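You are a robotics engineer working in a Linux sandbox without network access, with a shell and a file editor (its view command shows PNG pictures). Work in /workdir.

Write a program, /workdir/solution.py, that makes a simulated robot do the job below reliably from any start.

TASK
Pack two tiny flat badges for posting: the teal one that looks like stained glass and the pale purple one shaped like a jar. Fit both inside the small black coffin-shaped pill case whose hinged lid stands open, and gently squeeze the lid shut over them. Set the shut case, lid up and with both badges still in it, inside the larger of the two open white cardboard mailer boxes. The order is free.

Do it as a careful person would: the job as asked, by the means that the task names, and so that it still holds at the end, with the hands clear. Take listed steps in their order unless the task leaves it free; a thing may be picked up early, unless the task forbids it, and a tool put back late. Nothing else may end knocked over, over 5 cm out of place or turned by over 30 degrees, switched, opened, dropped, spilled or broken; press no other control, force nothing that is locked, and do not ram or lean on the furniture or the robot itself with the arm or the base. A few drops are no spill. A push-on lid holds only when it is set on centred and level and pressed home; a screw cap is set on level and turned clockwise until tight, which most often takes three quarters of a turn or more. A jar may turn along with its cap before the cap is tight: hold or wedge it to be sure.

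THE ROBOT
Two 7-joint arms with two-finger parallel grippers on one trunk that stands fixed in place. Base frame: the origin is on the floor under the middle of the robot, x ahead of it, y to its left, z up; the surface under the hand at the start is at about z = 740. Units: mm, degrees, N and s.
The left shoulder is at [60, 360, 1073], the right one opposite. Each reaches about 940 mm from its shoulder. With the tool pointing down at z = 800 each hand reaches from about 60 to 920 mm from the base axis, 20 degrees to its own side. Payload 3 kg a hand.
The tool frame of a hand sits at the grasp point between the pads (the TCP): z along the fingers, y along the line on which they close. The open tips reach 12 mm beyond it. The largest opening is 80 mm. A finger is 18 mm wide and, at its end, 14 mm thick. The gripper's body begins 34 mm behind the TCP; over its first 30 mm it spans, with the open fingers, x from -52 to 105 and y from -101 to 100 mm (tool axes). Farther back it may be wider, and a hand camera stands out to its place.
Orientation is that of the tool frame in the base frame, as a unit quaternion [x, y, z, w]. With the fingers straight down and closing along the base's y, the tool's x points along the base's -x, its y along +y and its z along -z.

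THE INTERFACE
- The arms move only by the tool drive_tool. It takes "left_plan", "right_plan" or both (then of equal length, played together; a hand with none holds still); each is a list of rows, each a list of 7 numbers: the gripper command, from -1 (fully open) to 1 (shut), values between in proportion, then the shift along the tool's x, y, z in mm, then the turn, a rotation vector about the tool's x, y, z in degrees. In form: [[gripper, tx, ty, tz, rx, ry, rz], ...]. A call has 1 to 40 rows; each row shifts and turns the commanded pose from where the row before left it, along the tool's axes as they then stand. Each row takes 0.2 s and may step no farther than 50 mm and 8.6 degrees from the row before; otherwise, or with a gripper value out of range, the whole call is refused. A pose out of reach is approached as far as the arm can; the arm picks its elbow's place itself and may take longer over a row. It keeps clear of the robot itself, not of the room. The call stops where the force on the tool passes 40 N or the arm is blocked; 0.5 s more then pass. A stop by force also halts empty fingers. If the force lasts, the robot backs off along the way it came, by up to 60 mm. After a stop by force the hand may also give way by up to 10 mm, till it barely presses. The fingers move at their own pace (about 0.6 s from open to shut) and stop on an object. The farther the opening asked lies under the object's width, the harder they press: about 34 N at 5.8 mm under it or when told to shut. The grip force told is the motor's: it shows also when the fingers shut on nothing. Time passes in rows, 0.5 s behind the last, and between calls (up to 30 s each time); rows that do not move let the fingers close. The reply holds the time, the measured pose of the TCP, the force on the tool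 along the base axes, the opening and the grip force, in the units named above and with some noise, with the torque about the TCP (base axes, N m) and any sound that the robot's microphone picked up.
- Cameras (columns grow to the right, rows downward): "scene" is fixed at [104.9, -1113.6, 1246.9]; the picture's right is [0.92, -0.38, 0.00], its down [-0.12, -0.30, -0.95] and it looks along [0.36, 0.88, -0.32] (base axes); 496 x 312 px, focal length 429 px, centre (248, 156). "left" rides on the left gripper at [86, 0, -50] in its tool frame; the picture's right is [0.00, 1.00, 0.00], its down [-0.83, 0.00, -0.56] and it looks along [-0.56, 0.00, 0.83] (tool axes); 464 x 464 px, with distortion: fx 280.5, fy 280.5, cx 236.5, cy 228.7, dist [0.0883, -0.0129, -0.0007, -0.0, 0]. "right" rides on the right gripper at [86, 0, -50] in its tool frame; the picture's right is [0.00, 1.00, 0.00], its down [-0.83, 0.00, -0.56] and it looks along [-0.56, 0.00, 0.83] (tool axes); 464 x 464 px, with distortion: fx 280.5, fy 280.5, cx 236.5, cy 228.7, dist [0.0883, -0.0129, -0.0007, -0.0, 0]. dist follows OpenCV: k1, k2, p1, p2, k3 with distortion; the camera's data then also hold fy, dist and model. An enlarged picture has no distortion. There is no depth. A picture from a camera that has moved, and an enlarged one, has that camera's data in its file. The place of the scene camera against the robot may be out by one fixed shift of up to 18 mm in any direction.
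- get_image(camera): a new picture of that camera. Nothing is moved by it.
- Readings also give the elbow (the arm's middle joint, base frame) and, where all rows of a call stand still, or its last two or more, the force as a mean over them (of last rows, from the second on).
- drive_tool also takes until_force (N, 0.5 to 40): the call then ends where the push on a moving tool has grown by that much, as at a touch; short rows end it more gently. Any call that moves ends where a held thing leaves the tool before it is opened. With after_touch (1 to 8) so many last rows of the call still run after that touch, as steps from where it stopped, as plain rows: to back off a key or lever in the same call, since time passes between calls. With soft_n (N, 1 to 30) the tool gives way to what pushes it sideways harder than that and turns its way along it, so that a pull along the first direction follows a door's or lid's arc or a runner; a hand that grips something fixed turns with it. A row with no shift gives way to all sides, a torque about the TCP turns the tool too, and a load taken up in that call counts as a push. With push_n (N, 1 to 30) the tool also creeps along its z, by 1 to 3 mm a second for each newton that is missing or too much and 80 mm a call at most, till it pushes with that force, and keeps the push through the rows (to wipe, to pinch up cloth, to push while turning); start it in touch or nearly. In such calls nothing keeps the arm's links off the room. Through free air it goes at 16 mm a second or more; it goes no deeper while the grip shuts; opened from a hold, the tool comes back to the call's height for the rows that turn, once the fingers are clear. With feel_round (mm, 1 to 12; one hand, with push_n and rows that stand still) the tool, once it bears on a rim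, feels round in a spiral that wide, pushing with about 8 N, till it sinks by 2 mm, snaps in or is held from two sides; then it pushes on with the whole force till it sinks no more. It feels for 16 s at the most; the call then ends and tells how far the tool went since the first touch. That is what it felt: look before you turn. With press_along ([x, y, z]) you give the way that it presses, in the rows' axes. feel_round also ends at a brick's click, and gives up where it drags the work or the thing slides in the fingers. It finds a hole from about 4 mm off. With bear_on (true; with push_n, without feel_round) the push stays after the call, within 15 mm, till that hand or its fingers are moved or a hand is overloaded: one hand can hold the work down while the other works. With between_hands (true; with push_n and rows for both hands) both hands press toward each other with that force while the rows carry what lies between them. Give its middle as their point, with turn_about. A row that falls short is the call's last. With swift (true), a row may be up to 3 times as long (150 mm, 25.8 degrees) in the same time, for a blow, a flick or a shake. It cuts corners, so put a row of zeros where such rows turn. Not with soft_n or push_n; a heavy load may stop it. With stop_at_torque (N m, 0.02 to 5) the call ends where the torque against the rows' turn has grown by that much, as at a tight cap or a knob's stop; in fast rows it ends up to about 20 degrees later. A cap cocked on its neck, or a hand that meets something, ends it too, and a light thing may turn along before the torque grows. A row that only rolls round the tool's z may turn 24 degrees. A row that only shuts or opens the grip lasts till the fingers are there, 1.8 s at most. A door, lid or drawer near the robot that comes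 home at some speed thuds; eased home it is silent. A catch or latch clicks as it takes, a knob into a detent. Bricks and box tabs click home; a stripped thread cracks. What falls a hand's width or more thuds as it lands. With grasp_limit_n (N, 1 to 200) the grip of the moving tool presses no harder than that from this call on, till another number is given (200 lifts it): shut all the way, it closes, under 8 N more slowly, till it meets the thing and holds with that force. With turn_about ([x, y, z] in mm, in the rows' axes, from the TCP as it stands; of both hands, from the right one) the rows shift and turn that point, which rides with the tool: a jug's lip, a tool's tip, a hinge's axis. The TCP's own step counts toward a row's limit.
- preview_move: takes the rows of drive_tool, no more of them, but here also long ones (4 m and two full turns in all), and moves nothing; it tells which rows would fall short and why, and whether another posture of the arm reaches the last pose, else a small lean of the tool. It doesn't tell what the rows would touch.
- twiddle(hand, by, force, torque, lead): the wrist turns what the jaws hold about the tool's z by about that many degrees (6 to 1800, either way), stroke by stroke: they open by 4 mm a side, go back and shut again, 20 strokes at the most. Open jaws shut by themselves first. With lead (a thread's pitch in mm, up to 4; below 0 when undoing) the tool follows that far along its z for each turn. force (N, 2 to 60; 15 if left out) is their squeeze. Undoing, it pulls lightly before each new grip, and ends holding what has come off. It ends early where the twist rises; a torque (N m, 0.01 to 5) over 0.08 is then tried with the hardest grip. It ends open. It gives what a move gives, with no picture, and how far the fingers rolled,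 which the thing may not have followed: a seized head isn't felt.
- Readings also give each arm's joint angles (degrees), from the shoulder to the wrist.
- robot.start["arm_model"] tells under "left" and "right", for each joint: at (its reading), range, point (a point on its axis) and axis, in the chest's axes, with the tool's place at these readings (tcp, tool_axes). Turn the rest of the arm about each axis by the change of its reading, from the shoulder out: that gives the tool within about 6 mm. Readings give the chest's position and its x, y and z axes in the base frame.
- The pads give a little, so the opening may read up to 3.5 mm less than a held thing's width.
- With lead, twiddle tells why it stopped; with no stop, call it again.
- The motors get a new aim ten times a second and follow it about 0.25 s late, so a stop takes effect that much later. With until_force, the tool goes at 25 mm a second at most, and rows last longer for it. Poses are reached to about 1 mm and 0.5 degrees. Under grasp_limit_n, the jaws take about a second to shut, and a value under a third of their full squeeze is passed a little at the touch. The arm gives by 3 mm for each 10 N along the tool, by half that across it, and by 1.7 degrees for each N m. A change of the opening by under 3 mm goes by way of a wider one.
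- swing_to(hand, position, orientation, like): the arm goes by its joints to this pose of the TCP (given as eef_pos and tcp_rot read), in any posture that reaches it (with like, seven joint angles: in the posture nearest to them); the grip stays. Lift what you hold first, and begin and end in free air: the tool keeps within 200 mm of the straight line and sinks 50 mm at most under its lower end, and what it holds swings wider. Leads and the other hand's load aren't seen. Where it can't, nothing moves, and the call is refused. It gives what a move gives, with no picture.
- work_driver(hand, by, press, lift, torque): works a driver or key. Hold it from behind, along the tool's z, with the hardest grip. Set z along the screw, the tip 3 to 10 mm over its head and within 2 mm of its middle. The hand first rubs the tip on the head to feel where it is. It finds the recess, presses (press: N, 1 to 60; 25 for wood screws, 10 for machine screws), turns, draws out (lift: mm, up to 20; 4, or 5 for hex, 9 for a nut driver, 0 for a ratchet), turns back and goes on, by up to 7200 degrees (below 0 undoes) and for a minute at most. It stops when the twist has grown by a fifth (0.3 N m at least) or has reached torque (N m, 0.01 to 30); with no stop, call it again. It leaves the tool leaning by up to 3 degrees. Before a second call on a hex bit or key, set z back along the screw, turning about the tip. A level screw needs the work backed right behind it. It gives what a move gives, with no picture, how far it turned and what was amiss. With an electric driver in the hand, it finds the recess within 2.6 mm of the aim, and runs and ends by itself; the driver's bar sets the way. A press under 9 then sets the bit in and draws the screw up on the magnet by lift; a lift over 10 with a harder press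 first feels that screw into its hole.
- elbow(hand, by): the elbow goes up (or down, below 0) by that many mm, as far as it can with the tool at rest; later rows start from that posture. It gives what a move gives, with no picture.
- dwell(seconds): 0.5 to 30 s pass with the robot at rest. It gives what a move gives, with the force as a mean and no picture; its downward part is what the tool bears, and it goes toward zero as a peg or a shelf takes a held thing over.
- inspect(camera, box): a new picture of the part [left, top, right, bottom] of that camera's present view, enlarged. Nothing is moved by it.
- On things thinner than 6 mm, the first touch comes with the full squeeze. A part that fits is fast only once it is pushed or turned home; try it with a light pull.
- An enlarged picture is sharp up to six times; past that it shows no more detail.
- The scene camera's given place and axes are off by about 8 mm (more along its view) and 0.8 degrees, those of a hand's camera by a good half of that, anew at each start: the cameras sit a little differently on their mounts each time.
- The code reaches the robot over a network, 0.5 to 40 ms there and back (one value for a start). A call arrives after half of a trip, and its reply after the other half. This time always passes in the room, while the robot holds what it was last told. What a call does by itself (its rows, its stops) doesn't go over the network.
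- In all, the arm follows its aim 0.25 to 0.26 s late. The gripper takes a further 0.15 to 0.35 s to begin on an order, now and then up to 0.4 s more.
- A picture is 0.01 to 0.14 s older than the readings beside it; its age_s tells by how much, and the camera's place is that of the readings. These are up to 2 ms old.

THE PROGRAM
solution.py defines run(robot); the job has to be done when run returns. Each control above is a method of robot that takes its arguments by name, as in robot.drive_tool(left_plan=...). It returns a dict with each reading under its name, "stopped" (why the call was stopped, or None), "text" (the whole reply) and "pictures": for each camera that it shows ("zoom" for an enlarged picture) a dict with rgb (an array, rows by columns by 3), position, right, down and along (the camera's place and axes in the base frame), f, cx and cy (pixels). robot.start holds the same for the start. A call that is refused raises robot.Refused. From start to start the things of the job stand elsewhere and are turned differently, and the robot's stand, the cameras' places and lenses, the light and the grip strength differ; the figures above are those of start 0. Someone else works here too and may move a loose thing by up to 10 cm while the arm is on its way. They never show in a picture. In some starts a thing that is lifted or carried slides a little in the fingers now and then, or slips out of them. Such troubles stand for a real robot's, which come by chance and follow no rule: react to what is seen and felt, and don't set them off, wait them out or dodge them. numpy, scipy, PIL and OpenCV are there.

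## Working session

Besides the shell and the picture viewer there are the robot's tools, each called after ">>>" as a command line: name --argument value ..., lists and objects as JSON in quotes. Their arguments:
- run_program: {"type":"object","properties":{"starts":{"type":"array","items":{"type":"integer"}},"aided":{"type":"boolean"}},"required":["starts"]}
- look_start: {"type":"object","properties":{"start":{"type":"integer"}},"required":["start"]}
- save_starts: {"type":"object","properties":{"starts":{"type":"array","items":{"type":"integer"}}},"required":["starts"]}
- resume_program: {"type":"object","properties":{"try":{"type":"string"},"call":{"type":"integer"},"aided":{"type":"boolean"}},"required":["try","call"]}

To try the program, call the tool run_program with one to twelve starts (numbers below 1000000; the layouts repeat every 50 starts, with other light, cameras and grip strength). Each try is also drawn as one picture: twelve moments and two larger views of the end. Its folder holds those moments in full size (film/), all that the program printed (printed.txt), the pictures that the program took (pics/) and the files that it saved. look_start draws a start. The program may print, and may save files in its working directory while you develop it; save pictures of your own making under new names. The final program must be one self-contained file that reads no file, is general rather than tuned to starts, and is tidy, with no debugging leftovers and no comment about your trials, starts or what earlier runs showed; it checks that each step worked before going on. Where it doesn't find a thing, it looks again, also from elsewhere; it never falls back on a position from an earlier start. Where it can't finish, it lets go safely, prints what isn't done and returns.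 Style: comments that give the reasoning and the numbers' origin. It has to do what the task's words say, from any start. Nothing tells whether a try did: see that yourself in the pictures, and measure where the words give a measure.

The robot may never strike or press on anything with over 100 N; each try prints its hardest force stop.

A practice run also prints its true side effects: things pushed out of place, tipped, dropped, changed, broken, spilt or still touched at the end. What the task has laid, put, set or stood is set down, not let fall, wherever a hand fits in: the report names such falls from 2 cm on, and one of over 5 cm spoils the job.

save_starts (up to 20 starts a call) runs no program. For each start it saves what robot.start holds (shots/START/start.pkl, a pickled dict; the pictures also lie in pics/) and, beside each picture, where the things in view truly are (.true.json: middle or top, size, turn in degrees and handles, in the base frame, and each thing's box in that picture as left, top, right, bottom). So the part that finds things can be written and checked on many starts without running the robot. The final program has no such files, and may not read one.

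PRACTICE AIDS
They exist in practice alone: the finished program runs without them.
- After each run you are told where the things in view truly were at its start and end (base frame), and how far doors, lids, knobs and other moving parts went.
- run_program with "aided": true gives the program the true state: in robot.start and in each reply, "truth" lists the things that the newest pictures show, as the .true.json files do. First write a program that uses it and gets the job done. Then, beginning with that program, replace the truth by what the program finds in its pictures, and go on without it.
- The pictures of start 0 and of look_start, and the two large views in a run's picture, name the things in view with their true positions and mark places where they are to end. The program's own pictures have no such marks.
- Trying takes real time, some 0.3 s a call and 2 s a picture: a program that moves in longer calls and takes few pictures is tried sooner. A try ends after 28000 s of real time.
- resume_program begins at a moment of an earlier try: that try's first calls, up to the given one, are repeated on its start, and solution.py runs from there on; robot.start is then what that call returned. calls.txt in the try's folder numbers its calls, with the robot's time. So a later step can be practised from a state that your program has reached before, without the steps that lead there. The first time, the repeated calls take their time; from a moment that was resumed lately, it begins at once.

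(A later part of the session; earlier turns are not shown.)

```bash
cd /workdir && ls && wc -l src/*.py && cat mk.sh && cat src/a_view.py src/b_map.py
```

```text
dev
mk.sh
pics
runs
shots
solution.py
src
start0
tab.py
tmp
  341 src/a_view.py
  103 src/b_map.py
  329 src/c_find.py
  260 src/d_plan.py
  169 src/e_hand.py
  429 src/f_job.py
 1631 total
cd /workdir; if [ "$1" = final ]; then cat src/*.py > solution.py; else cat src/*.py dev/trace.py > solution.py; fi; python -c "import solution" && wc -l solution.py
"""Pack two badges into the coffin pill case, shut it and set it into the large white mailer.

Both hand cameras first look the table over. Those pictures calibrate the cameras and give a
height map, against which every pose of a hand is checked. Each thing is measured again from
close by just before it is touched, and each step is checked before the next one begins.
Lengths are in mm, angles in degrees, forces in N.
"""
import copy
import itertools
from dataclasses import dataclass, replace
from functools import cached_property, lru_cache

import cv2
import numpy as np
from scipy import ndimage
from scipy.optimize import least_squares
from scipy.spatial import ConvexHull
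from scipy.spatial.transform import Rotation

TABLE = 740.0  # given; a touch with the fingertips has the last word
UP = np.array([0.0, 0.0, 1.0])


class Stuck(Exception):
    """A step cannot be done as things stand; the text says why."""


# ---------------------------------------------------------------- geometry


def turn(axis, degrees):
    return cv2.Rodrigues(np.radians(degrees) * np.eye(3)["xyz".index(axis)])[0]


def heading(yaw):
    return np.array([np.cos(np.radians(yaw)), np.sin(np.radians(yaw)), 0.0])


def bearing(vector):
    return float(np.degrees(np.arctan2(vector[1], vector[0])))


def wrapped(degrees, period=360.0):
    return (degrees + period / 2) % period - period / 2


def pointing_down(yaw, pitch=0.0, roll=0.0):
    """Tool axes with the fingers down. At yaw 0 they close along the base's y and the camera
    is on the robot's side; a pitch of 34 makes the camera look straight down."""
    return turn("z", yaw) @ np.diag([-1.0, 1.0, -1.0]) @ turn("y", pitch) @ turn("x", roll)


def placed(points, spot):
    """Points of a thing's own frame in the base frame. A spot begins (x, y, z of its foot, yaw)."""
    return np.asarray(points, float) @ turn("z", spot[3]).T + spot[:3]


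def prism(outline, low, high):
    return np.array([(x, y, z) for z in (low, high) for x, y in outline], float)


def block(xs, ys, zs):
    return np.array(list(itertools.product(xs, ys, zs)), float)


# The hand in its tool frame, from the given sizes and from pictures of it.
TIP = 12.3  # the fingertips lie this far beyond the TCP
PAD = 14.6  # thickness of a finger's end
CAMERA_AT = np.array([86.0, 0.0, -50.0])


def finger_blocks(gap):
    """Each finger as three blocks (x, y and z ranges), for it widens from its end upward."""
    return [
        ((-wide, wide), (side * gap / 2, side * (gap / 2 + thick)), zs)
        for side in (-1, 1)
        for wide, thick, zs in ((8.8, PAD, (-5, TIP)), (11, 20, (-13, -5)), (11, 26, (-34, -13)))
    ]


def hand_blocks(gap):
    body = ((-21, 21), (-101, 101), (-103, -34))
    motor = ((-52, -21), (-16, 16), (-80, -44))
    stalk = ((21, 73), (-13, 13), (-100, -65))
    camera = [((73, 100), (-13, 13), (-82, -47)), ((100, 110), (-13, 13), (-82, -60))]
    return finger_blocks(gap) + [body, motor, stalk] + camera


# ---------------------------------------------------------------- pictures


class Grid:
    """Square cells on a level plane: rows run along x, columns along y."""

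    def __init__(self, low, high, cell):
        self.cell = cell
        self.first = np.array(low[:2], float) + cell / 2
        self.shape = tuple(int(round((b - a) / cell)) for a, b in zip(low[:2], high[:2]))

    @classmethod
    def around(cls, middle, reach, cell):
        return cls(np.array(middle[:2]) - reach, np.array(middle[:2]) + reach, cell)

    def index(self, points):
        return (np.asarray(points)[..., :2] - self.first) / self.cell

    def point(self, index):
        return self.first + np.asarray(index, float) * self.cell

    def read(self, layer, points):
        index = np.clip(np.rint(self.index(points)).astype(int), 0, np.array(self.shape) - 1)
        return layer[index[..., 0], index[..., 1]]

    def covered(self, parts):
        """The cells under convex parts."""
        mask = np.zeros(self.shape, np.uint8)
        for part in parts:
            corners = np.rint(self.index(part)[:, ::-1] * 16).astype(np.int32)
            cv2.fillConvexPoly(mask, cv2.convexHull(corners), 1, shift=4)
        return mask > 0


class View:
    """A picture of a hand camera, undistorted, with the place that it was taken from."""

    def __init__(self, picture, mount, tcp, axes, gap):
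        self.tcp, self.axes, self.gap = tcp, axes, gap
        self.told_place = np.array(picture["position"], float)
        told_axes = np.column_stack([picture[key] for key in ("right", "down", "along")])
        self.told_axes = Rotation.from_matrix(told_axes).as_matrix()
        # The given centre counts from the picture's edge, OpenCV's from the first pixel's middle.
        self.lens = np.array([[picture["f"], 0, picture["cx"] - 0.5],
                              [0, picture.get("fy", picture["f"]), picture["cy"] - 0.5],
                              [0, 0, 1]])
        self.size = picture["rgb"].shape[1::-1]
        maps = cv2.initUndistortRectifyMap(self.lens, np.array(picture.get("dist", [0.0] * 5)),
                                           None, self.lens, self.size, cv2.CV_32FC1)
        self.rgb = cv2.remap(picture["rgb"], *maps, cv2.INTER_CUBIC, borderMode=cv2.BORDER_REPLICATE)
        self.grey = self.rgb.mean(axis=2, dtype=np.float32)
        self.framed = cv2.remap(np.ones(self.grey.shape, np.uint8), *maps, cv2.INTER_NEAREST) > 0
        self.remount(mount)
        self.mask_fingers()

    def remount(self, mount):
        """mount: how the camera truly sits, as a shift and a turn in its own axes."""
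        self.place = self.told_place + self.told_axes @ mount[:3]
        self.look = self.told_axes @ Rotation.from_rotvec(mount[3:], degrees=True).as_matrix()

    def mask_fingers(self):
        self.clear = self.framed.copy()
        for ranges in finger_blocks(self.gap):
            self.hide(block(*ranges))

    def hide(self, tool_points):
        """Leave out the pixels behind a convex thing that rides with the tool."""
        self.clear &= ~self.silhouette([tool_points @ self.axes.T + self.tcp])

    def silhouette(self, parts):
        """The pixels that show convex parts, and 2 mm round them."""
        mask = np.zeros(self.clear.shape, np.uint8)
        for part in parts:
            corners = self.project((part[:, None] + block(*[(-2, 2)] * 3)).reshape(-1, 3))
            cv2.fillConvexPoly(mask, cv2.convexHull(np.rint(corners).astype(np.int32)), 1)
        return mask > 0

    def project(self, points):
        seen = (np.asarray(points, float) - self.place) @ self.look @ self.lens.T
        return seen[..., :2] / np.maximum(seen[..., 2:], 1.0)

    def rays(self, pixels):
        rays = np.column_stack([pixels, np.ones(len(pixels))]) @ np.linalg.inv(self.lens).T @ self.look.T
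        return rays / np.linalg.norm(rays, axis=1, keepdims=True)

    def shadow(self, points, z):
        """Where points seem to lie on the level z, seen from here."""
        rays = np.asarray(points, float) - self.place
        return self.place + rays * (z - self.place[2]) / rays[:, 2:]

    def shows(self, points):
        columns, rows = np.rint(self.project(np.atleast_2d(points))).astype(int).T
        inside = (columns >= 0) & (rows >= 0) & (columns < self.size[0]) & (rows < self.size[1])
        return inside & self.clear[rows * inside, columns * inside]

    def mm_per_pixel(self, point):
        return float((np.asarray(point) - self.place) @ self.look[:, 2]) / self.lens[0, 0]

    def plane(self, grid, z, axes=np.eye(3), origin=np.zeros(3)):
        """The homography from the cells of grid, on the level z of some frame, to pixels."""
        cells = np.array([[0, grid.cell, grid.first[0]], [grid.cell, 0, grid.first[1]], [0, 0, z]])
        cells = axes @ cells
        cells[:, 2] += origin - self.place
        return self.lens @ self.look.T @ cells

    def flatten(self, layer, grid, z, outside=0, how=cv2.INTER_LINEAR, **frame):
        """A layer of this picture as it would look from straight above if all lay on level z."""
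        return cv2.warpPerspective(layer, self.plane(grid, z, **frame), grid.shape[::-1],
                                   flags=how | cv2.WARP_INVERSE_MAP, borderValue=(outside,) * 4)

    def flat_clear(self, grid, z):
        return self.flatten(self.clear.astype(np.uint8), grid, z, how=cv2.INTER_NEAREST) > 0


def blurred(layer, sigma):
    return cv2.GaussianBlur(np.asarray(layer, np.float32), (0, 0), sigma)


def disc(radius):
    return cv2.getStructuringElement(cv2.MORPH_ELLIPSE, (2 * int(round(radius)) + 1,) * 2)


def grown(mask, radius):
    return cv2.dilate(mask.astype(np.uint8), disc(radius)) > 0


def calibrate(views):
    """The true mount of a hand camera, which is off by up to 11 mm: the one with which the
    rays through matching spots of its pictures meet. None if the pictures share too little."""
    sift = cv2.SIFT_create(nfeatures=900, contrastThreshold=0.02, enable_precise_upscale=True)
    found = [sift.detectAndCompute(view.grey.astype(np.uint8), view.clear.astype(np.uint8))
             for view in views]
    pairs = []
    for i, j in itertools.combinations(range(len(views)), 2):
        if min(len(found[i][0]), len(found[j][0])) > 5:
            matches = [best for best, second in cv2.BFMatcher().knnMatch(found[i][1], found[j][1], k=2)
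                       if best.distance < 0.75 * second.distance]
            if len(matches) > 5:
                pairs.append((views[i], np.array([found[i][0][m.queryIdx].pt for m in matches]),
                              views[j], np.array([found[j][0][m.trainIdx].pt for m in matches])))

    def misses(mount):
        """By how many pixels each two rays miss each other, and at what height."""
        for view in views:
            view.remount(mount)
        miss, height = [np.zeros(0)], [np.zeros(0)]
        for a, pixels_a, b, pixels_b in pairs:
            ray_a, ray_b, base = a.rays(pixels_a), b.rays(pixels_b), b.place - a.place
            across = np.cross(ray_a, ray_b)
            square = np.maximum((across ** 2).sum(axis=1), 1e-12)
            far_a = (np.cross(base, ray_b) * across).sum(axis=1) / square
            far_b = (np.cross(base, ray_a) * across).sum(axis=1) / square
            miss.append(across @ base / np.sqrt(square) / np.hypot(far_a, far_b) * a.lens[0, 0])
            height.append(a.place[2] + ray_a[:, 2] * far_a)
        return np.concatenate(miss), np.concatenate(height)

    mount = np.zeros(6)
    pull = np.array([0.05] * 3 + [0.4] * 3)  # weakly toward the told mount
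    for gate, noise in ((20.0, 3.0), (3.0, 0.5), (1.2, 0.3)):
        miss, height = misses(mount)
        good = (np.abs(miss) < gate) & (height > TABLE - 20) & (height < TABLE + 160)
        if good.sum() < 80:
            return None
        mount = least_squares(lambda m: np.r_[misses(m)[0][good], m * pull], mount,
                              loss="cauchy", f_scale=noise).x
    for view in views:
        view.remount(mount)
        view.mask_fingers()
    return mount


def outline_of(view, parts, common):
    """Points all along the outline of convex parts in a picture: of what they cover together,
    or of what they have in common. Gives the mix of the parts' corners that makes each point,
    and the outward direction there."""
    corners = view.project(np.vstack(parts))
    starts = np.cumsum([0] + [len(part) for part in parts])
    hulls = [start + cv2.convexHull(corners[start:end].astype(np.float32), returnPoints=False).ravel()
             for start, end in zip(starts, starts[1:])]
    sides = []
    for hull in hulls:
        step = corners[np.roll(hull, -1)] - corners[hull]
        length = np.maximum(np.linalg.norm(step, axis=1), 1e-9)
        sides.append((length, step[:, ::-1] * [1, -1] / length[:, None]))
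    spacing = max(1.5, sum(length.sum() for length, _ in sides) / 260)
    slit = 3 / view.mm_per_pixel(parts[0].mean(axis=0))  # narrower gaps between parts don't show
    mixes, normals = [], []
    for own, (hull, (length, outward)) in enumerate(zip(hulls, sides)):
        along = np.arange(spacing / 2, length.sum(), spacing)
        side = np.searchsorted(np.cumsum(length), along)
        share = 1 - (np.cumsum(length)[side] - along) / length[side]
        mix = np.zeros((len(side), len(corners)))
        mix[np.arange(len(side)), hull[side]] = 1 - share
        mix[np.arange(len(side)), np.roll(hull, -1)[side]] += share
        keep = np.ones(len(side), bool)
        for other, out in itertools.product(set(range(len(parts))) - {own}, (0, 0 if common else slit)):
            probes = mix @ corners + out * outward[side]
            beyond = ((probes[:, None] - corners[hulls[other]]) * sides[other][1]).sum(axis=2)
            keep &= (beyond.max(axis=1) < 0) == common
        mixes.append(mix[keep])
        normals.append(outward[side][keep])
    return np.vstack(mixes), np.vstack(normals)


def fit_outline(parts_at, start, trust, views, shade, step, reaches, common=False):
    """Move a model until its outline lies on the pictures' edges.

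    parts_at(values) gives the model's convex parts; trust tells how far each value may be off
    at the start. shade(view) is a layer that falls by at least step from inside the outline to
    outside it. reaches (mm) are how far to look for that edge, round by round. Gives the values
    and the share of the outline that has such an edge within 0.8 mm (or 1.2 pixels) of it.
    """
    start, trust = np.array(start, float), np.array(trust, float)
    change, values, support = np.zeros(len(start)), start, 0.0
    layers = [blurred(shade(view), max(0.6, view.lens[0, 0] / 900)) for view in views]
    for reach in reaches:
        parts = parts_at(values)
        corners = np.vstack(parts)
        edges, count = [], 0
        for view, layer in zip(views, layers):
            mix, normal = outline_of(view, parts, common)
            shown = view.shows(mix @ corners)
            if shown.sum() < 10:
                continue
            mix, normal = mix[shown], normal[shown]
            scale = view.mm_per_pixel(corners.mean(axis=0))
            pace = max(0.5, 0.2 / scale)  # pixels between samples; a fall is taken over 6 of them
            half = int(np.ceil(max(reach / scale, 2.0) / pace))
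            offsets = pace * np.arange(-half - 3, half + 4)
            pixels = view.project(mix @ corners)
            lines = (pixels[:, None] + offsets[:, None] * normal[:, None]).astype(np.float32)
            profile = cv2.remap(layer, lines, None, cv2.INTER_LINEAR, borderMode=cv2.BORDER_REPLICATE)
            fall = profile[:, :-6] - profile[:, 6:]
            peak = np.clip(fall.argmax(axis=1), 1, 2 * half - 1)
            before, at, after = (fall[np.arange(len(peak)), peak + k] for k in (-1, 0, 1))
            fine = np.clip((after - before) / np.maximum(4 * at - 2 * (before + after), 1e-6), -1, 1)
            target = pixels + (pace * (peak - half + fine))[:, None] * normal
            good = at > step
            edges.append((view, mix[good], normal[good], target[good], scale / max(0.8, 1.2 * scale)))
            count += len(good)
        if not count:
            return values, 0.0

        def misses(trial):
            points = np.vstack(parts_at(trial))
            return np.concatenate([((view.project(mix @ points) - target) * normal).sum(axis=1) * unit
                                   for view, mix, normal, target, unit in edges])

        change = least_squares(lambda c: np.r_[misses(start + c * trust), 0.3 * c], change,
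                               loss="cauchy", f_scale=max(0.4, reach / 4), max_nfev=12).x
        values = start + change * trust
        support = (np.abs(misses(values)) < 1).sum() / count
    return values, support


# ---------------------------------------------------------------- the height map


def table_coloured(view):
    """Pixels that may show the bare table: its grey, in light or shade, under any colour cast."""
    rgb = blurred(view.rgb, 1.0) + 4
    grey = rgb.mean(axis=2)
    bright = np.percentile(grey[view.clear], 90)
    tint = np.log(rgb / grey[..., None])
    pale = view.clear & (grey > 0.5 * bright) & (grey < 250) & (np.abs(tint).max(axis=2) < 0.2)
    cast = np.median(tint[pale], axis=0) if pale.sum() > 500 else np.zeros(3)
    neutral = (np.abs(tint - cast).max(axis=2) < 0.11) | (rgb.min(axis=2) > 235)
    return neutral & (grey > 0.25 * bright)


class HeightMap:
    """How high things stand on the table, and where it is bare.

    Where the pictures, laid on a level, agree in their fine detail, a surface lies on that level.
    Space in front of such a surface, or in front of table-coloured pixels, is free. All else is
    taken as solid, so plain dark things come out too large rather than too small.
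    The parts named as loose are looked through: they are going to be moved.
    """

    grid = Grid((240, -600), (960, 420), 2.0)  # all of the table that the arms reach
    levels = np.arange(TABLE - 2, TABLE + 160, 3.0)

    def __init__(self, views, loose):
        grid, levels = self.grid, self.levels
        agreement = self.agreement(views, loose)
        depths, votes, seen = [], 0, 0
        for view in views:
            through = view.silhouette(loose)
            coloured = table_coloured(view) | through
            best = np.where(through, 1, 0.15).astype(np.float32)
            depth = np.where(coloured, TABLE, 2000).astype(np.float32)
            for z, layer in zip(levels, agreement):
                score = cv2.warpPerspective(layer, view.plane(grid, z), view.size)
                depth[score > best] = z
                best = np.maximum(best, score)
            depths.append(np.where(view.clear, depth, np.float32(3000)))
            clear = view.flat_clear(grid, TABLE)
            votes = votes + clear * view.flatten(coloured.astype(np.float32), grid, TABLE + 1)
            seen = seen + clear
        bare = cv2.medianBlur((votes > np.maximum(0.4 * seen, 1.5)).astype(np.uint8), 5) > 0
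        # Nothing stands between the robot and the table's front edge, where the bare table sets in.
        share = bare.sum(axis=1) / np.maximum((seen > 1).sum(axis=1), 100)
        front = np.argmax(np.convolve(np.r_[np.zeros(10), share], [1] * 10 + [-1] * 10, "valid")) + 3

        self.top = np.full(grid.shape, TABLE, np.float32)
        self.edges = np.zeros_like(agreement)
        below = np.ones(grid.shape, bool)
        for k, z in enumerate(levels[1:], 1):
            free, watched = np.zeros((2, *grid.shape), np.uint8)
            for view, depth in zip(views, depths):
                behind = view.flatten(depth, grid, z, 3000, cv2.INTER_NEAREST)
                free += behind < z - 3.1
                watched += behind < 3000
            solid = free < np.maximum(1, 0.3 * watched)
            solid[:front] = False
            self.edges[k] = np.maximum(agreement[k], 0) * solid
            # What neither shows detail nor rests on something is a blind spot in mid-air.
            below = solid & (grown(below, 1) | (agreement[k] > 0.15))
            self.top[below] = z
        self.top = cv2.medianBlur(self.top, 5)  # specks under 6 mm across are grain
        # So are thin low streaks within 36 mm of the parts looked through: the rims of their shadows.
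        thick = ndimage.binary_opening(~bare | (self.top > TABLE + 5), disc(3))
        streaks = grown(grid.covered(loose), 18) & ~thick & (self.top < TABLE + 15)
        self.top[streaks], bare[streaks] = TABLE, True
        # Plain white card looks like the table, but is ringed by its own high edge.
        ring = grown(self.top > TABLE + 30, 5)
        ringed = grown(ndimage.binary_fill_holes(ring) & ~ring, 6)
        self.top[ringed] = np.maximum(self.top, cv2.dilate(self.top, disc(30)).clip(0, TABLE + 75))[ringed]
        self.bare = bare & (self.top < TABLE + 5)
        self.bare[:front] = False

    def agreement(self, views, loose):
        """For each level and cell, the mean correlation of all pairs of pictures, less what
        so few pictures would reach by chance."""
        details = []
        for view in views:
            log = np.log(blurred(view.rgb, 0.7) + 25)
            grey = log.mean(axis=2)
            detail = np.dstack([grey, (log[..., 0] - log[..., 2]) / 2, log[..., 1] - grey])
            usable = ~grown(~view.clear | view.silhouette(loose), 6)
            details.append(np.dstack([detail - blurred(detail, 3.0), usable]).astype(np.float32))
        layers = []
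        for z in self.levels:
            total = np.zeros((*self.grid.shape, 3), np.float32)
            own, count = np.zeros((2, *self.grid.shape), np.float32)
            for view, detail in zip(views, details):
                flat = view.flatten(detail, self.grid, z)
                usable, flat = flat[..., 3] > 0.99, flat[..., :3]
                power = np.einsum("ijk,ijk->ij", flat, flat)
                gain = usable / np.sqrt(blurred(power, 1.8) + 0.03 ** 2)  # 0.03 is above the grain
                total += flat * gain[..., None]
                own += power * gain ** 2
                count += usable
            mean = (np.einsum("ijk,ijk->ij", total, total) - own) / np.maximum(count * (count - 1), 1)
            layers.append(blurred(mean, 1.8) * (count >= 3) - 0.7 / np.maximum(count, 1))
        return np.array(layers, np.float32)
```

```bash
cd /workdir && cat src/c_find.py
```

```text
# ---------------------------------------------------------------- the pill case

# Measured by triangulation from close pictures. In the case's frame +y points to the coffin's
# head and +x to its front, the side with the catch; the hinge runs along the back of the leg.
CASE_OUTLINE = np.array([(-10.2, -45.9), (10.7, -43.4), (20.6, 19.3),
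                         (10.6, 46.4), (-9.3, 44.1), (-22.2, 8.3)])
CASE_CAVITY = np.array([(-7.8, -43.1), (8.5, -41.2), (18.0, 19.1),
                        (8.9, 43.7), (-7.5, 41.8), (-19.6, 8.1)])
CASE_FLOOR, CASE_RIM, CASE_TOP = 3.0, 15.3, 20.4
HINGE_AT, HINGE_AXIS = np.array([-11.5, -38.1, 15.1]), heading(101.6)
LID_OPEN = 115.0  # the hinge's stop


def case_parts(case):
    """The corners of the tray and of the lid; case is (x, y, z, yaw, angle of the lid)."""
    swing = Rotation.from_rotvec(-case[4] * HINGE_AXIS, degrees=True).as_matrix()
    lid = (prism(CASE_OUTLINE, CASE_RIM + 0.2, CASE_TOP) - HINGE_AT) @ swing.T + HINGE_AT
    return [placed(prism(CASE_OUTLINE, 0, CASE_RIM), case), placed(lid, case)]


def darkness(view, point):
    """0 for the ground's grey round point, 1 for black. The case's glossy walls mirror the table
    at a third of its brightness; on this scale they count as mostly dark."""
    grid = Grid.around(point, 75, 3.0)
    near = view.flatten(view.grey, grid, point[2])[view.flat_clear(grid, point[2])]
    ground = max(np.percentile(near if len(near) > 100 else view.grey, 75), 20)
    return (np.log(2 / (np.maximum(view.grey / ground, 0.15) + 1)) / np.log(2 / 1.15)).astype(np.float32)


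def case_shows(views, case):
    """The share of the case's outline at this spot that is darker 2 mm inside than 2 mm outside.
    It is over a half where the case is, even in the hand's shadow, and by chance a third at most."""
    parts, darker, count = case_parts(case), 0, 0
    for view in views:
        mix, normal = outline_of(view, parts, False)
        points = mix @ np.vstack(parts)
        pixels, out = view.project(points), normal * 2 / view.mm_per_pixel(case[:3])
        inner, outer = cv2.remap(blurred(darkness(view, case), 0.7), np.float32([pixels - out, pixels + out]),
                                 None, cv2.INTER_LINEAR)
        shown = view.shows(points)
        darker += np.sum((inner > 0.3) & (inner > outer + 0.1) & shown)
        count += max(shown.sum(), len(points) / 3)
    return darker / count


def fit_case(views, guess, reaches=(4, 2.5, 1.5)):
    """The case's place from its black outline, and how well the pictures bear it out: over 0.55
    in poor light and over 0.8 in good, but under 0.5 for an outline that is 5 mm off or more."""
    case, support = fit_outline(case_parts, guess, (8, 8, 0, 8, 0), views,
                                lambda view: darkness(view, guess), 0.1, reaches)
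    return case, (support + case_shows(views, case)) / 2


def nearest_views(views, point, count):
    showing = [view for view in views if view.shows(point + block((-40, 40), (-40, 40), [0])).all()]
    return sorted(showing, key=lambda view: np.linalg.norm(view.place - point))[:count]


def match_case(views, middle, reach, lid):
    """The place within reach of middle where the case's silhouette stands out best."""
    cell, half, rim = 2.0, 90, middle[2] + CASE_RIM
    grid, stamp = Grid.around(middle, reach + half, cell), Grid.around(middle, half, cell)
    layers = [view.flatten(darkness(view, middle) * view.clear, grid, rim) for view in views]
    best = (-np.inf, None)
    for yaw in range(0, 360, 10):
        parts, total = case_parts(np.r_[middle, yaw, lid]), 0
        for view, layer in zip(views, layers):
            inside = stamp.covered([view.shadow(part, rim) for part in parts])
            ring = grown(inside, 4) & ~inside
            pattern = (inside / inside.sum() - ring / ring.sum()).astype(np.float32)
            total = total + cv2.matchTemplate(layer, pattern, cv2.TM_CCORR)
        if total.max() > best[0]:
            shift = np.array(np.unravel_index(total.argmax(), total.shape)) * cell - reach
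            best = (total.max(), np.r_[middle[:2] + shift, middle[2], yaw, lid])
    return best[1]


def find_case(views, lids, near=None, floor=TABLE):
    """The likeliest place of the case, anywhere or within 120 mm of near, and its fit_case score."""
    grid = HeightMap.grid if near is None else Grid.around(near, 120, 2.0)
    total, count = 0, 0
    for view in views:
        clear = view.flat_clear(grid, floor + CASE_RIM)
        layer = -np.log(view.grey + 20)
        total = total + clear * view.flatten(layer - np.median(layer[view.clear]), grid, floor + CASE_RIM)
        count = count + clear
    dark = total / np.maximum(count, 1)
    # A dark patch some 50 mm across, with lighter surroundings.
    patch = (blurred(dark, 6) - blurred(dark, 20)) * (count >= min(3, len(views)))
    peaks = np.argwhere((patch == ndimage.maximum_filter(patch, 25)) & (patch > 0.1))
    fits = [(None, 0.0)]
    for peak in sorted(peaks, key=lambda p: -patch[tuple(p)])[:8]:
        middle = np.r_[grid.point(peak), floor]
        if close := nearest_views(views, middle, 4):
            fits += [fit_case(close, match_case(close, middle, 44, lid), (9, 5, 3, 1.5)) for lid in lids]
    return max(fits, key=lambda fit: fit[1])


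# ---------------------------------------------------------------- the mailer

# The larger mailer's inside, from close pictures. The smaller one is only 62 wide and 30 deep.
BOX_LENGTH, BOX_WIDTH, BOX_DEPTH = 155.5, 103.7, 66.0
BOX_FLAP = 46.0  # length of the dust flaps on its short walls
FLAP_LEANS = {-1: 35.0, 1: 6.0}  # how far they lean outward, at the -x and the +x end


def rectangle(length, width, z):
    return np.array([(-1, -1, 0), (1, -1, 0), (1, 1, 0), (-1, 1, 0)]) * [length / 2, width / 2, 0] + z * UP


def box_parts(box):
    """The floor and the inner edge of the rim; box is (x, y, z of its floor, yaw of its length)."""
    return [placed(rectangle(BOX_LENGTH, BOX_WIDTH, up), box) for up in (0, BOX_DEPTH)]


def brownness(view):
    rgb = view.rgb.astype(np.float32) + 12
    return np.log(rgb[..., 0] / rgb[..., 2])


def fit_box(views, guess, reaches=(8, 4, 2, 1.5)):
    """The box's place from what shows of its brown floor between its white walls."""
    return fit_outline(box_parts, guess, (8, 8, 2, 5), views, brownness, 0.15, reaches, common=True)


def find_box(views, heights):
    """The large mailer: a rim of its size in the height map, white, round a brown floor."""
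    grid = heights.grid
    levels = (heights.levels > TABLE + BOX_DEPTH - 6) & (heights.levels < TABLE + BOX_DEPTH + 45)
    edges, zs = heights.edges[levels], heights.levels[levels]
    stamp, guesses = Grid.around((0, 0), 101, grid.cell), []
    for yaw in range(0, 180, 3):
        outer, inner = (stamp.covered([placed(rectangle(BOX_LENGTH + more, BOX_WIDTH + more, 0), (0, 0, 0, yaw))])
                        for more in (6, -4))
        rim = (outer & ~inner).astype(np.float32)
        score = cv2.filter2D(edges.max(axis=0), -1, rim / rim.sum(), borderType=cv2.BORDER_CONSTANT)
        for peak in np.argwhere((score == ndimage.maximum_filter(score, 21)) & (score > 0.1)):
            guesses.append((score[tuple(peak)], *grid.point(peak), yaw, np.argwhere(rim) + peak - 50))
    tried, best = [], (0.5, None)
    for _, x, y, yaw, cells in sorted(guesses, key=lambda guess: -guess[0]):
        if len(tried) == 8 or any(np.hypot(x - a, y - b) < 15 and abs(wrapped(yaw - c, 180)) < 15
                                  for a, b, c in tried):
            continue
        tried.append((x, y, yaw))
        rows, columns = np.clip(cells, 0, np.array(grid.shape) - 1).T
        rim = zs[edges[:, rows, columns].sum(axis=1).argmax()]
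        close = nearest_views(views, np.array([x, y, rim]), 4)
        if close:
            box, support = fit_box(close, (x, y, rim - BOX_DEPTH, yaw))
            if support > best[0]:
                best = (support, box)
    if best[1] is None:
        return None
    return max(best[1], best[1] + [0, 0, 0, 180], key=lambda box: flap_contrast(views, box))


def holds_case(box, view):
    """Whether the red cross on top of the case's lid shows over the mailer's brown floor.
    It has some 350 square mm, and red outdoes green in it twice as much as in the floor."""
    grid, z = Grid.around(box, 100, 1.0), box[2] + CASE_TOP
    red, green, blue = cv2.split(log_colours(view, grid, z))
    cross = (red > green + 0.7) & (blue > green - 0.2) & view.flat_clear(grid, z)
    return np.sum(cross & grid.covered(box_parts(box))) > 90


def flap_tip(end):
    """The free edge of the dust flap on one end, in the box's frame."""
    out, up = BOX_FLAP * heading(90 - FLAP_LEANS[end])[:2]
    return block([end * (BOX_LENGTH / 2 + out)], (-BOX_WIDTH / 2, BOX_WIDTH / 2), [BOX_DEPTH + up])


def flap_contrast(views, box):
    """How clearly the pictures show the free edge of the far-leaning flap where box has it."""
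    total = 0.0
    for view in nearest_views(views, box[:3] + BOX_DEPTH * UP, 8):
        pixels = view.project(placed(np.linspace(*flap_tip(-1), 30)[3:-3], box))
        normal = (pixels[-1] - pixels[0])[::-1] * [1, -1] / np.linalg.norm(pixels[-1] - pixels[0])
        strips = np.float32([pixels + out * normal for out in np.arange(-3.5, 4)])
        colours = cv2.remap(np.log(blurred(view.rgb, 0.6) + 20), strips, None, cv2.INTER_LINEAR)
        steps = np.linalg.norm(colours[3:] - colours[:-3], axis=2)
        total += min(np.percentile(steps, 25, axis=1).max(), 0.25)  # a weak edge in all beats a strong one
    return total


def box_ends():
    """The short walls and their flaps with the 80 mm behind them, in the box's frame."""
    plates = []
    for end in FLAP_LEANS:
        rim = block([end * BOX_LENGTH / 2], (-BOX_WIDTH / 2, BOX_WIDTH / 2), [BOX_DEPTH])
        plates += [np.vstack([rim, rim - BOX_DEPTH * UP]), np.vstack([rim, flap_tip(end)])]
    return [np.vstack([plate, plate + [80 * np.sign(plate[0, 0]), 0, 0]]) for plate in plates]


# ---------------------------------------------------------------- the badges

TEAL, JAR = "teal badge", "jar badge"
# Their colours against the table's, as logarithms, and by how much light and camera change them:
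# brightness, green over red, blue over green, and the scatter of red over blue. The last is large
# for the teal badge's teal and orange panes, the third for the jar's lavender.
BADGE_COLOUR = {TEAL: ((-0.52, 0.04, -0.095, 0.17), (0.28, 0.06, 0.07, 0.11)),
                JAR: ((-0.09, -0.01, 0.14, 0.035), (0.25, 0.04, 0.06, 0.04))}


def badge_parts(badge):
    """Both are 24 long and 19 wide: one an oval 3 thick, the other an octagon 2 thick."""
    return [placed(block((-12, 12), (-9.5, 9.5), (0, 3)), badge)]


def log_colours(view, grid, z):
    """The picture laid on the level z, smoothed so that near and far pictures come out alike."""
    scale = (view.place[2] - z) / view.lens[0, 0]
    return np.log(view.flatten(blurred(view.rgb, 0.5 * grid.cell / scale), grid, z) + 15)


def unlikeness(kind, colours, cell):
    """How far the 16 mm disc round each cell is from a badge's colours; under 1 it may be one."""
    weights = disc(8 / cell) / disc(8 / cell).sum()
    red, green, blue = cv2.split(cv2.filter2D(colours, -1, weights))
    square = cv2.filter2D((colours[..., 0] - colours[..., 2]) ** 2, -1, weights)
    scatter = np.sqrt(np.maximum(square - (red - blue) ** 2, 0))
    usual, leeway = BADGE_COLOUR[kind]
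    seen = np.dstack([(red + green + blue) / 3, green - red, blue - green, scatter])
    return np.sqrt((((seen - usual) / leeway) ** 4).sum(axis=2))


def measure_badge(view, near, floor):
    """The place of the badge within 8 mm of near, and how cleanly it stands out (1 at best).
    Its print is full of fine detail; the table and the shadows on it have none."""
    cell = 0.5
    grid = Grid.around(near, 28, cell)
    points = grid.point(np.indices(grid.shape).transpose(1, 2, 0))
    radius = np.linalg.norm(points - near[:2], axis=2)
    colours = log_colours(view, grid, floor + 1.2)
    fine = max(1.2, 1.5 * view.mm_per_pixel(np.r_[near[:2], floor]))
    detail = blurred(np.linalg.norm(colours - blurred(colours, fine / cell), axis=2), 0.6 / cell)
    busy = detail > max(0.45 * np.percentile(detail[radius < 12], 70), 0.03)  # 0.03 is above the grain
    busy = cv2.morphologyEx(busy.astype(np.uint8), cv2.MORPH_CLOSE, disc(2.5 / cell))
    inside, ring = radius < 10.5, (radius > 14.5) & (radius < 18)
    score = cv2.filter2D(busy.astype(np.float32), -1, inside / inside.sum() - ring / ring.sum())
    score = blurred(score, 1 / cell) * (radius < 8)
    middle = points[np.unravel_index(score.argmax(), score.shape)]
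    patch = ndimage.binary_fill_holes(busy & (np.linalg.norm(points - middle, axis=2) < 15.5))
    patch = points[ndimage.binary_opening(patch, disc(3 / cell))]
    if len(patch) < 10:
        return np.r_[middle, floor, 0], 0.0
    # Seen at a slant, the badge's 2.5 mm side adds to its length toward the camera.
    slant = (middle - view.place[:2]) / (view.place[2] - floor) * 2.5
    spread = np.cov(patch.T) - 2.6 * np.outer(slant, slant) / max(np.linalg.norm(slant), 1e-6)
    return np.r_[patch.mean(axis=0), floor, bearing(np.linalg.eigh(spread)[1][:, 1])], score.max()


def find_badge(views, kind, near=None, reach=150, floor=TABLE):
    """Where most of the pictures show this badge, anywhere or within reach of near; else None."""
    cell = 2.0
    grid = HeightMap.grid if near is None else Grid.around(near, reach + 30, cell)
    sightings = []
    for view in views:
        ground = cv2.medianBlur(view.flatten(view.rgb, grid, floor + 1), 31).astype(np.float32)
        unlike = unlikeness(kind, log_colours(view, grid, floor + 1) - np.log(ground + 15), cell)
        unlike[grown(~view.flat_clear(grid, floor), 12 / cell)] = np.inf
        labels, count = ndimage.label(unlike < 1.3)
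        patches = sorted(range(1, count + 1), key=lambda label: -np.sum(labels == label))
        for centre in ndimage.center_of_mass(unlike < 1.3, labels, patches[:4]):
            badge, score = measure_badge(view, grid.point(centre), floor)
            if score > 0.5 and grid.read(unlike, badge) < 1.3:
                sightings.append(np.r_[badge, score])
    if not sightings:
        return None
    sightings = np.array(sightings)
    together = np.linalg.norm(sightings[:, None, :2] - sightings[:, :2], axis=2) < 4
    group = sightings[together[np.argmax(together @ sightings[:, 4])]]
    if len(group) < min(2, len(views)):
        return None
    yaw = np.angle(np.exp(2j * np.radians(group[:, 3])).sum(), deg=True) / 2
    return np.r_[np.median(group[:, :3], axis=0), yaw]


def change(before, after, gone):
    """How much each pixel differs from an earlier picture from the same spot, from 0 to 1.
    Parts that are known to be gone are painted out of the earlier one."""
    emptied = cv2.inpaint(before.rgb, before.silhouette(gone).astype(np.uint8), 3, cv2.INPAINT_TELEA)
    onto = after.plane(HeightMap.grid, TABLE) @ np.linalg.inv(before.plane(HeightMap.grid, TABLE))
    emptied = cv2.warpPerspective(emptied, onto, after.size, borderMode=cv2.BORDER_REPLICATE)
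    old, new = (np.log(blurred(rgb, 1) + 15) for rgb in (emptied, after.rgb))
    old += blurred(np.clip(new - old, -0.3, 0.3), 25)  # the exposure differs
    beyond = np.maximum(new - cv2.dilate(old, disc(1)), cv2.erode(old, disc(1)) - new)
    return np.minimum(np.linalg.norm(np.maximum(beyond, 0), axis=2) / 0.3, 1)


def find_fallen(earlier, gone, views, known, heights):
    """A badge that lies on some other thing, or face down: a spot of its size that is new since
    the earlier pictures and is none of the known parts. None if there is no such spot."""
    grid, total, count = heights.grid, 0, 0
    points = np.dstack([grid.point(np.indices(grid.shape).transpose(1, 2, 0)), heights.top])
    for before, after in zip(earlier, views):
        pixels = after.project(points).astype(np.float32)
        usable = cv2.remap(np.float32(after.clear & ~grown(after.silhouette(known), 4)), pixels, None,
                           cv2.INTER_NEAREST)
        total += usable * cv2.remap(change(before, after, gone), pixels, None, cv2.INTER_LINEAR)
        count += usable
    changed = total / np.maximum(count, 2)
    radius = np.linalg.norm(np.indices((27, 27)) - 13, axis=0) * grid.cell
    inside, ring = radius < 9, (radius > 17) & (radius < 25)
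    score = cv2.filter2D(changed, -1, inside / inside.sum() - ring / ring.sum())
    if score.max() < 0.5:
        return None
    peak = points[np.unravel_index(score.argmax(), score.shape)]
    patch = points[(changed > 0.5) & (np.linalg.norm(points[..., :2] - peak[:2], axis=2) < 16)]
    floor = np.median(patch[:, 2]) - 2  # the map shows the badge's top
    return np.r_[patch[:, :2].mean(axis=0), floor if floor > TABLE + 5 else TABLE,
                 bearing(np.linalg.eigh(np.cov(patch[:, :2].T))[1][:, 1])]


def lies_in(case, kind, view):
    """Whether the case's black tray shows this badge's own colour. Some 110 square mm of the one
    are teal and 230 of the other lavender; glare on the empty tray is neither."""
    grid, z = Grid.around(case, 70, 0.5), case[2] + CASE_FLOOR + 3
    colours, clear = log_colours(view, grid, z), view.flat_clear(grid, z)
    tray = grid.covered([placed(prism(CASE_CAVITY, 0, 0), case)]) & clear
    if not tray.any():
        return False
    light = colours.mean(axis=2)
    colours -= np.median(colours[clear & (light >= np.median(light[clear]))], axis=0)
    (red, green, blue), light = cv2.split(colours), colours.mean(axis=2)
    if kind == TEAL:
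        return np.sum(tray & (green > red + 0.2) & (light > -1.3)) * grid.cell ** 2 > 30
    return np.sum(tray & (blue > green + 0.08) & (red > green - 0.04) & (light > -0.9)) * grid.cell ** 2 > 60
```

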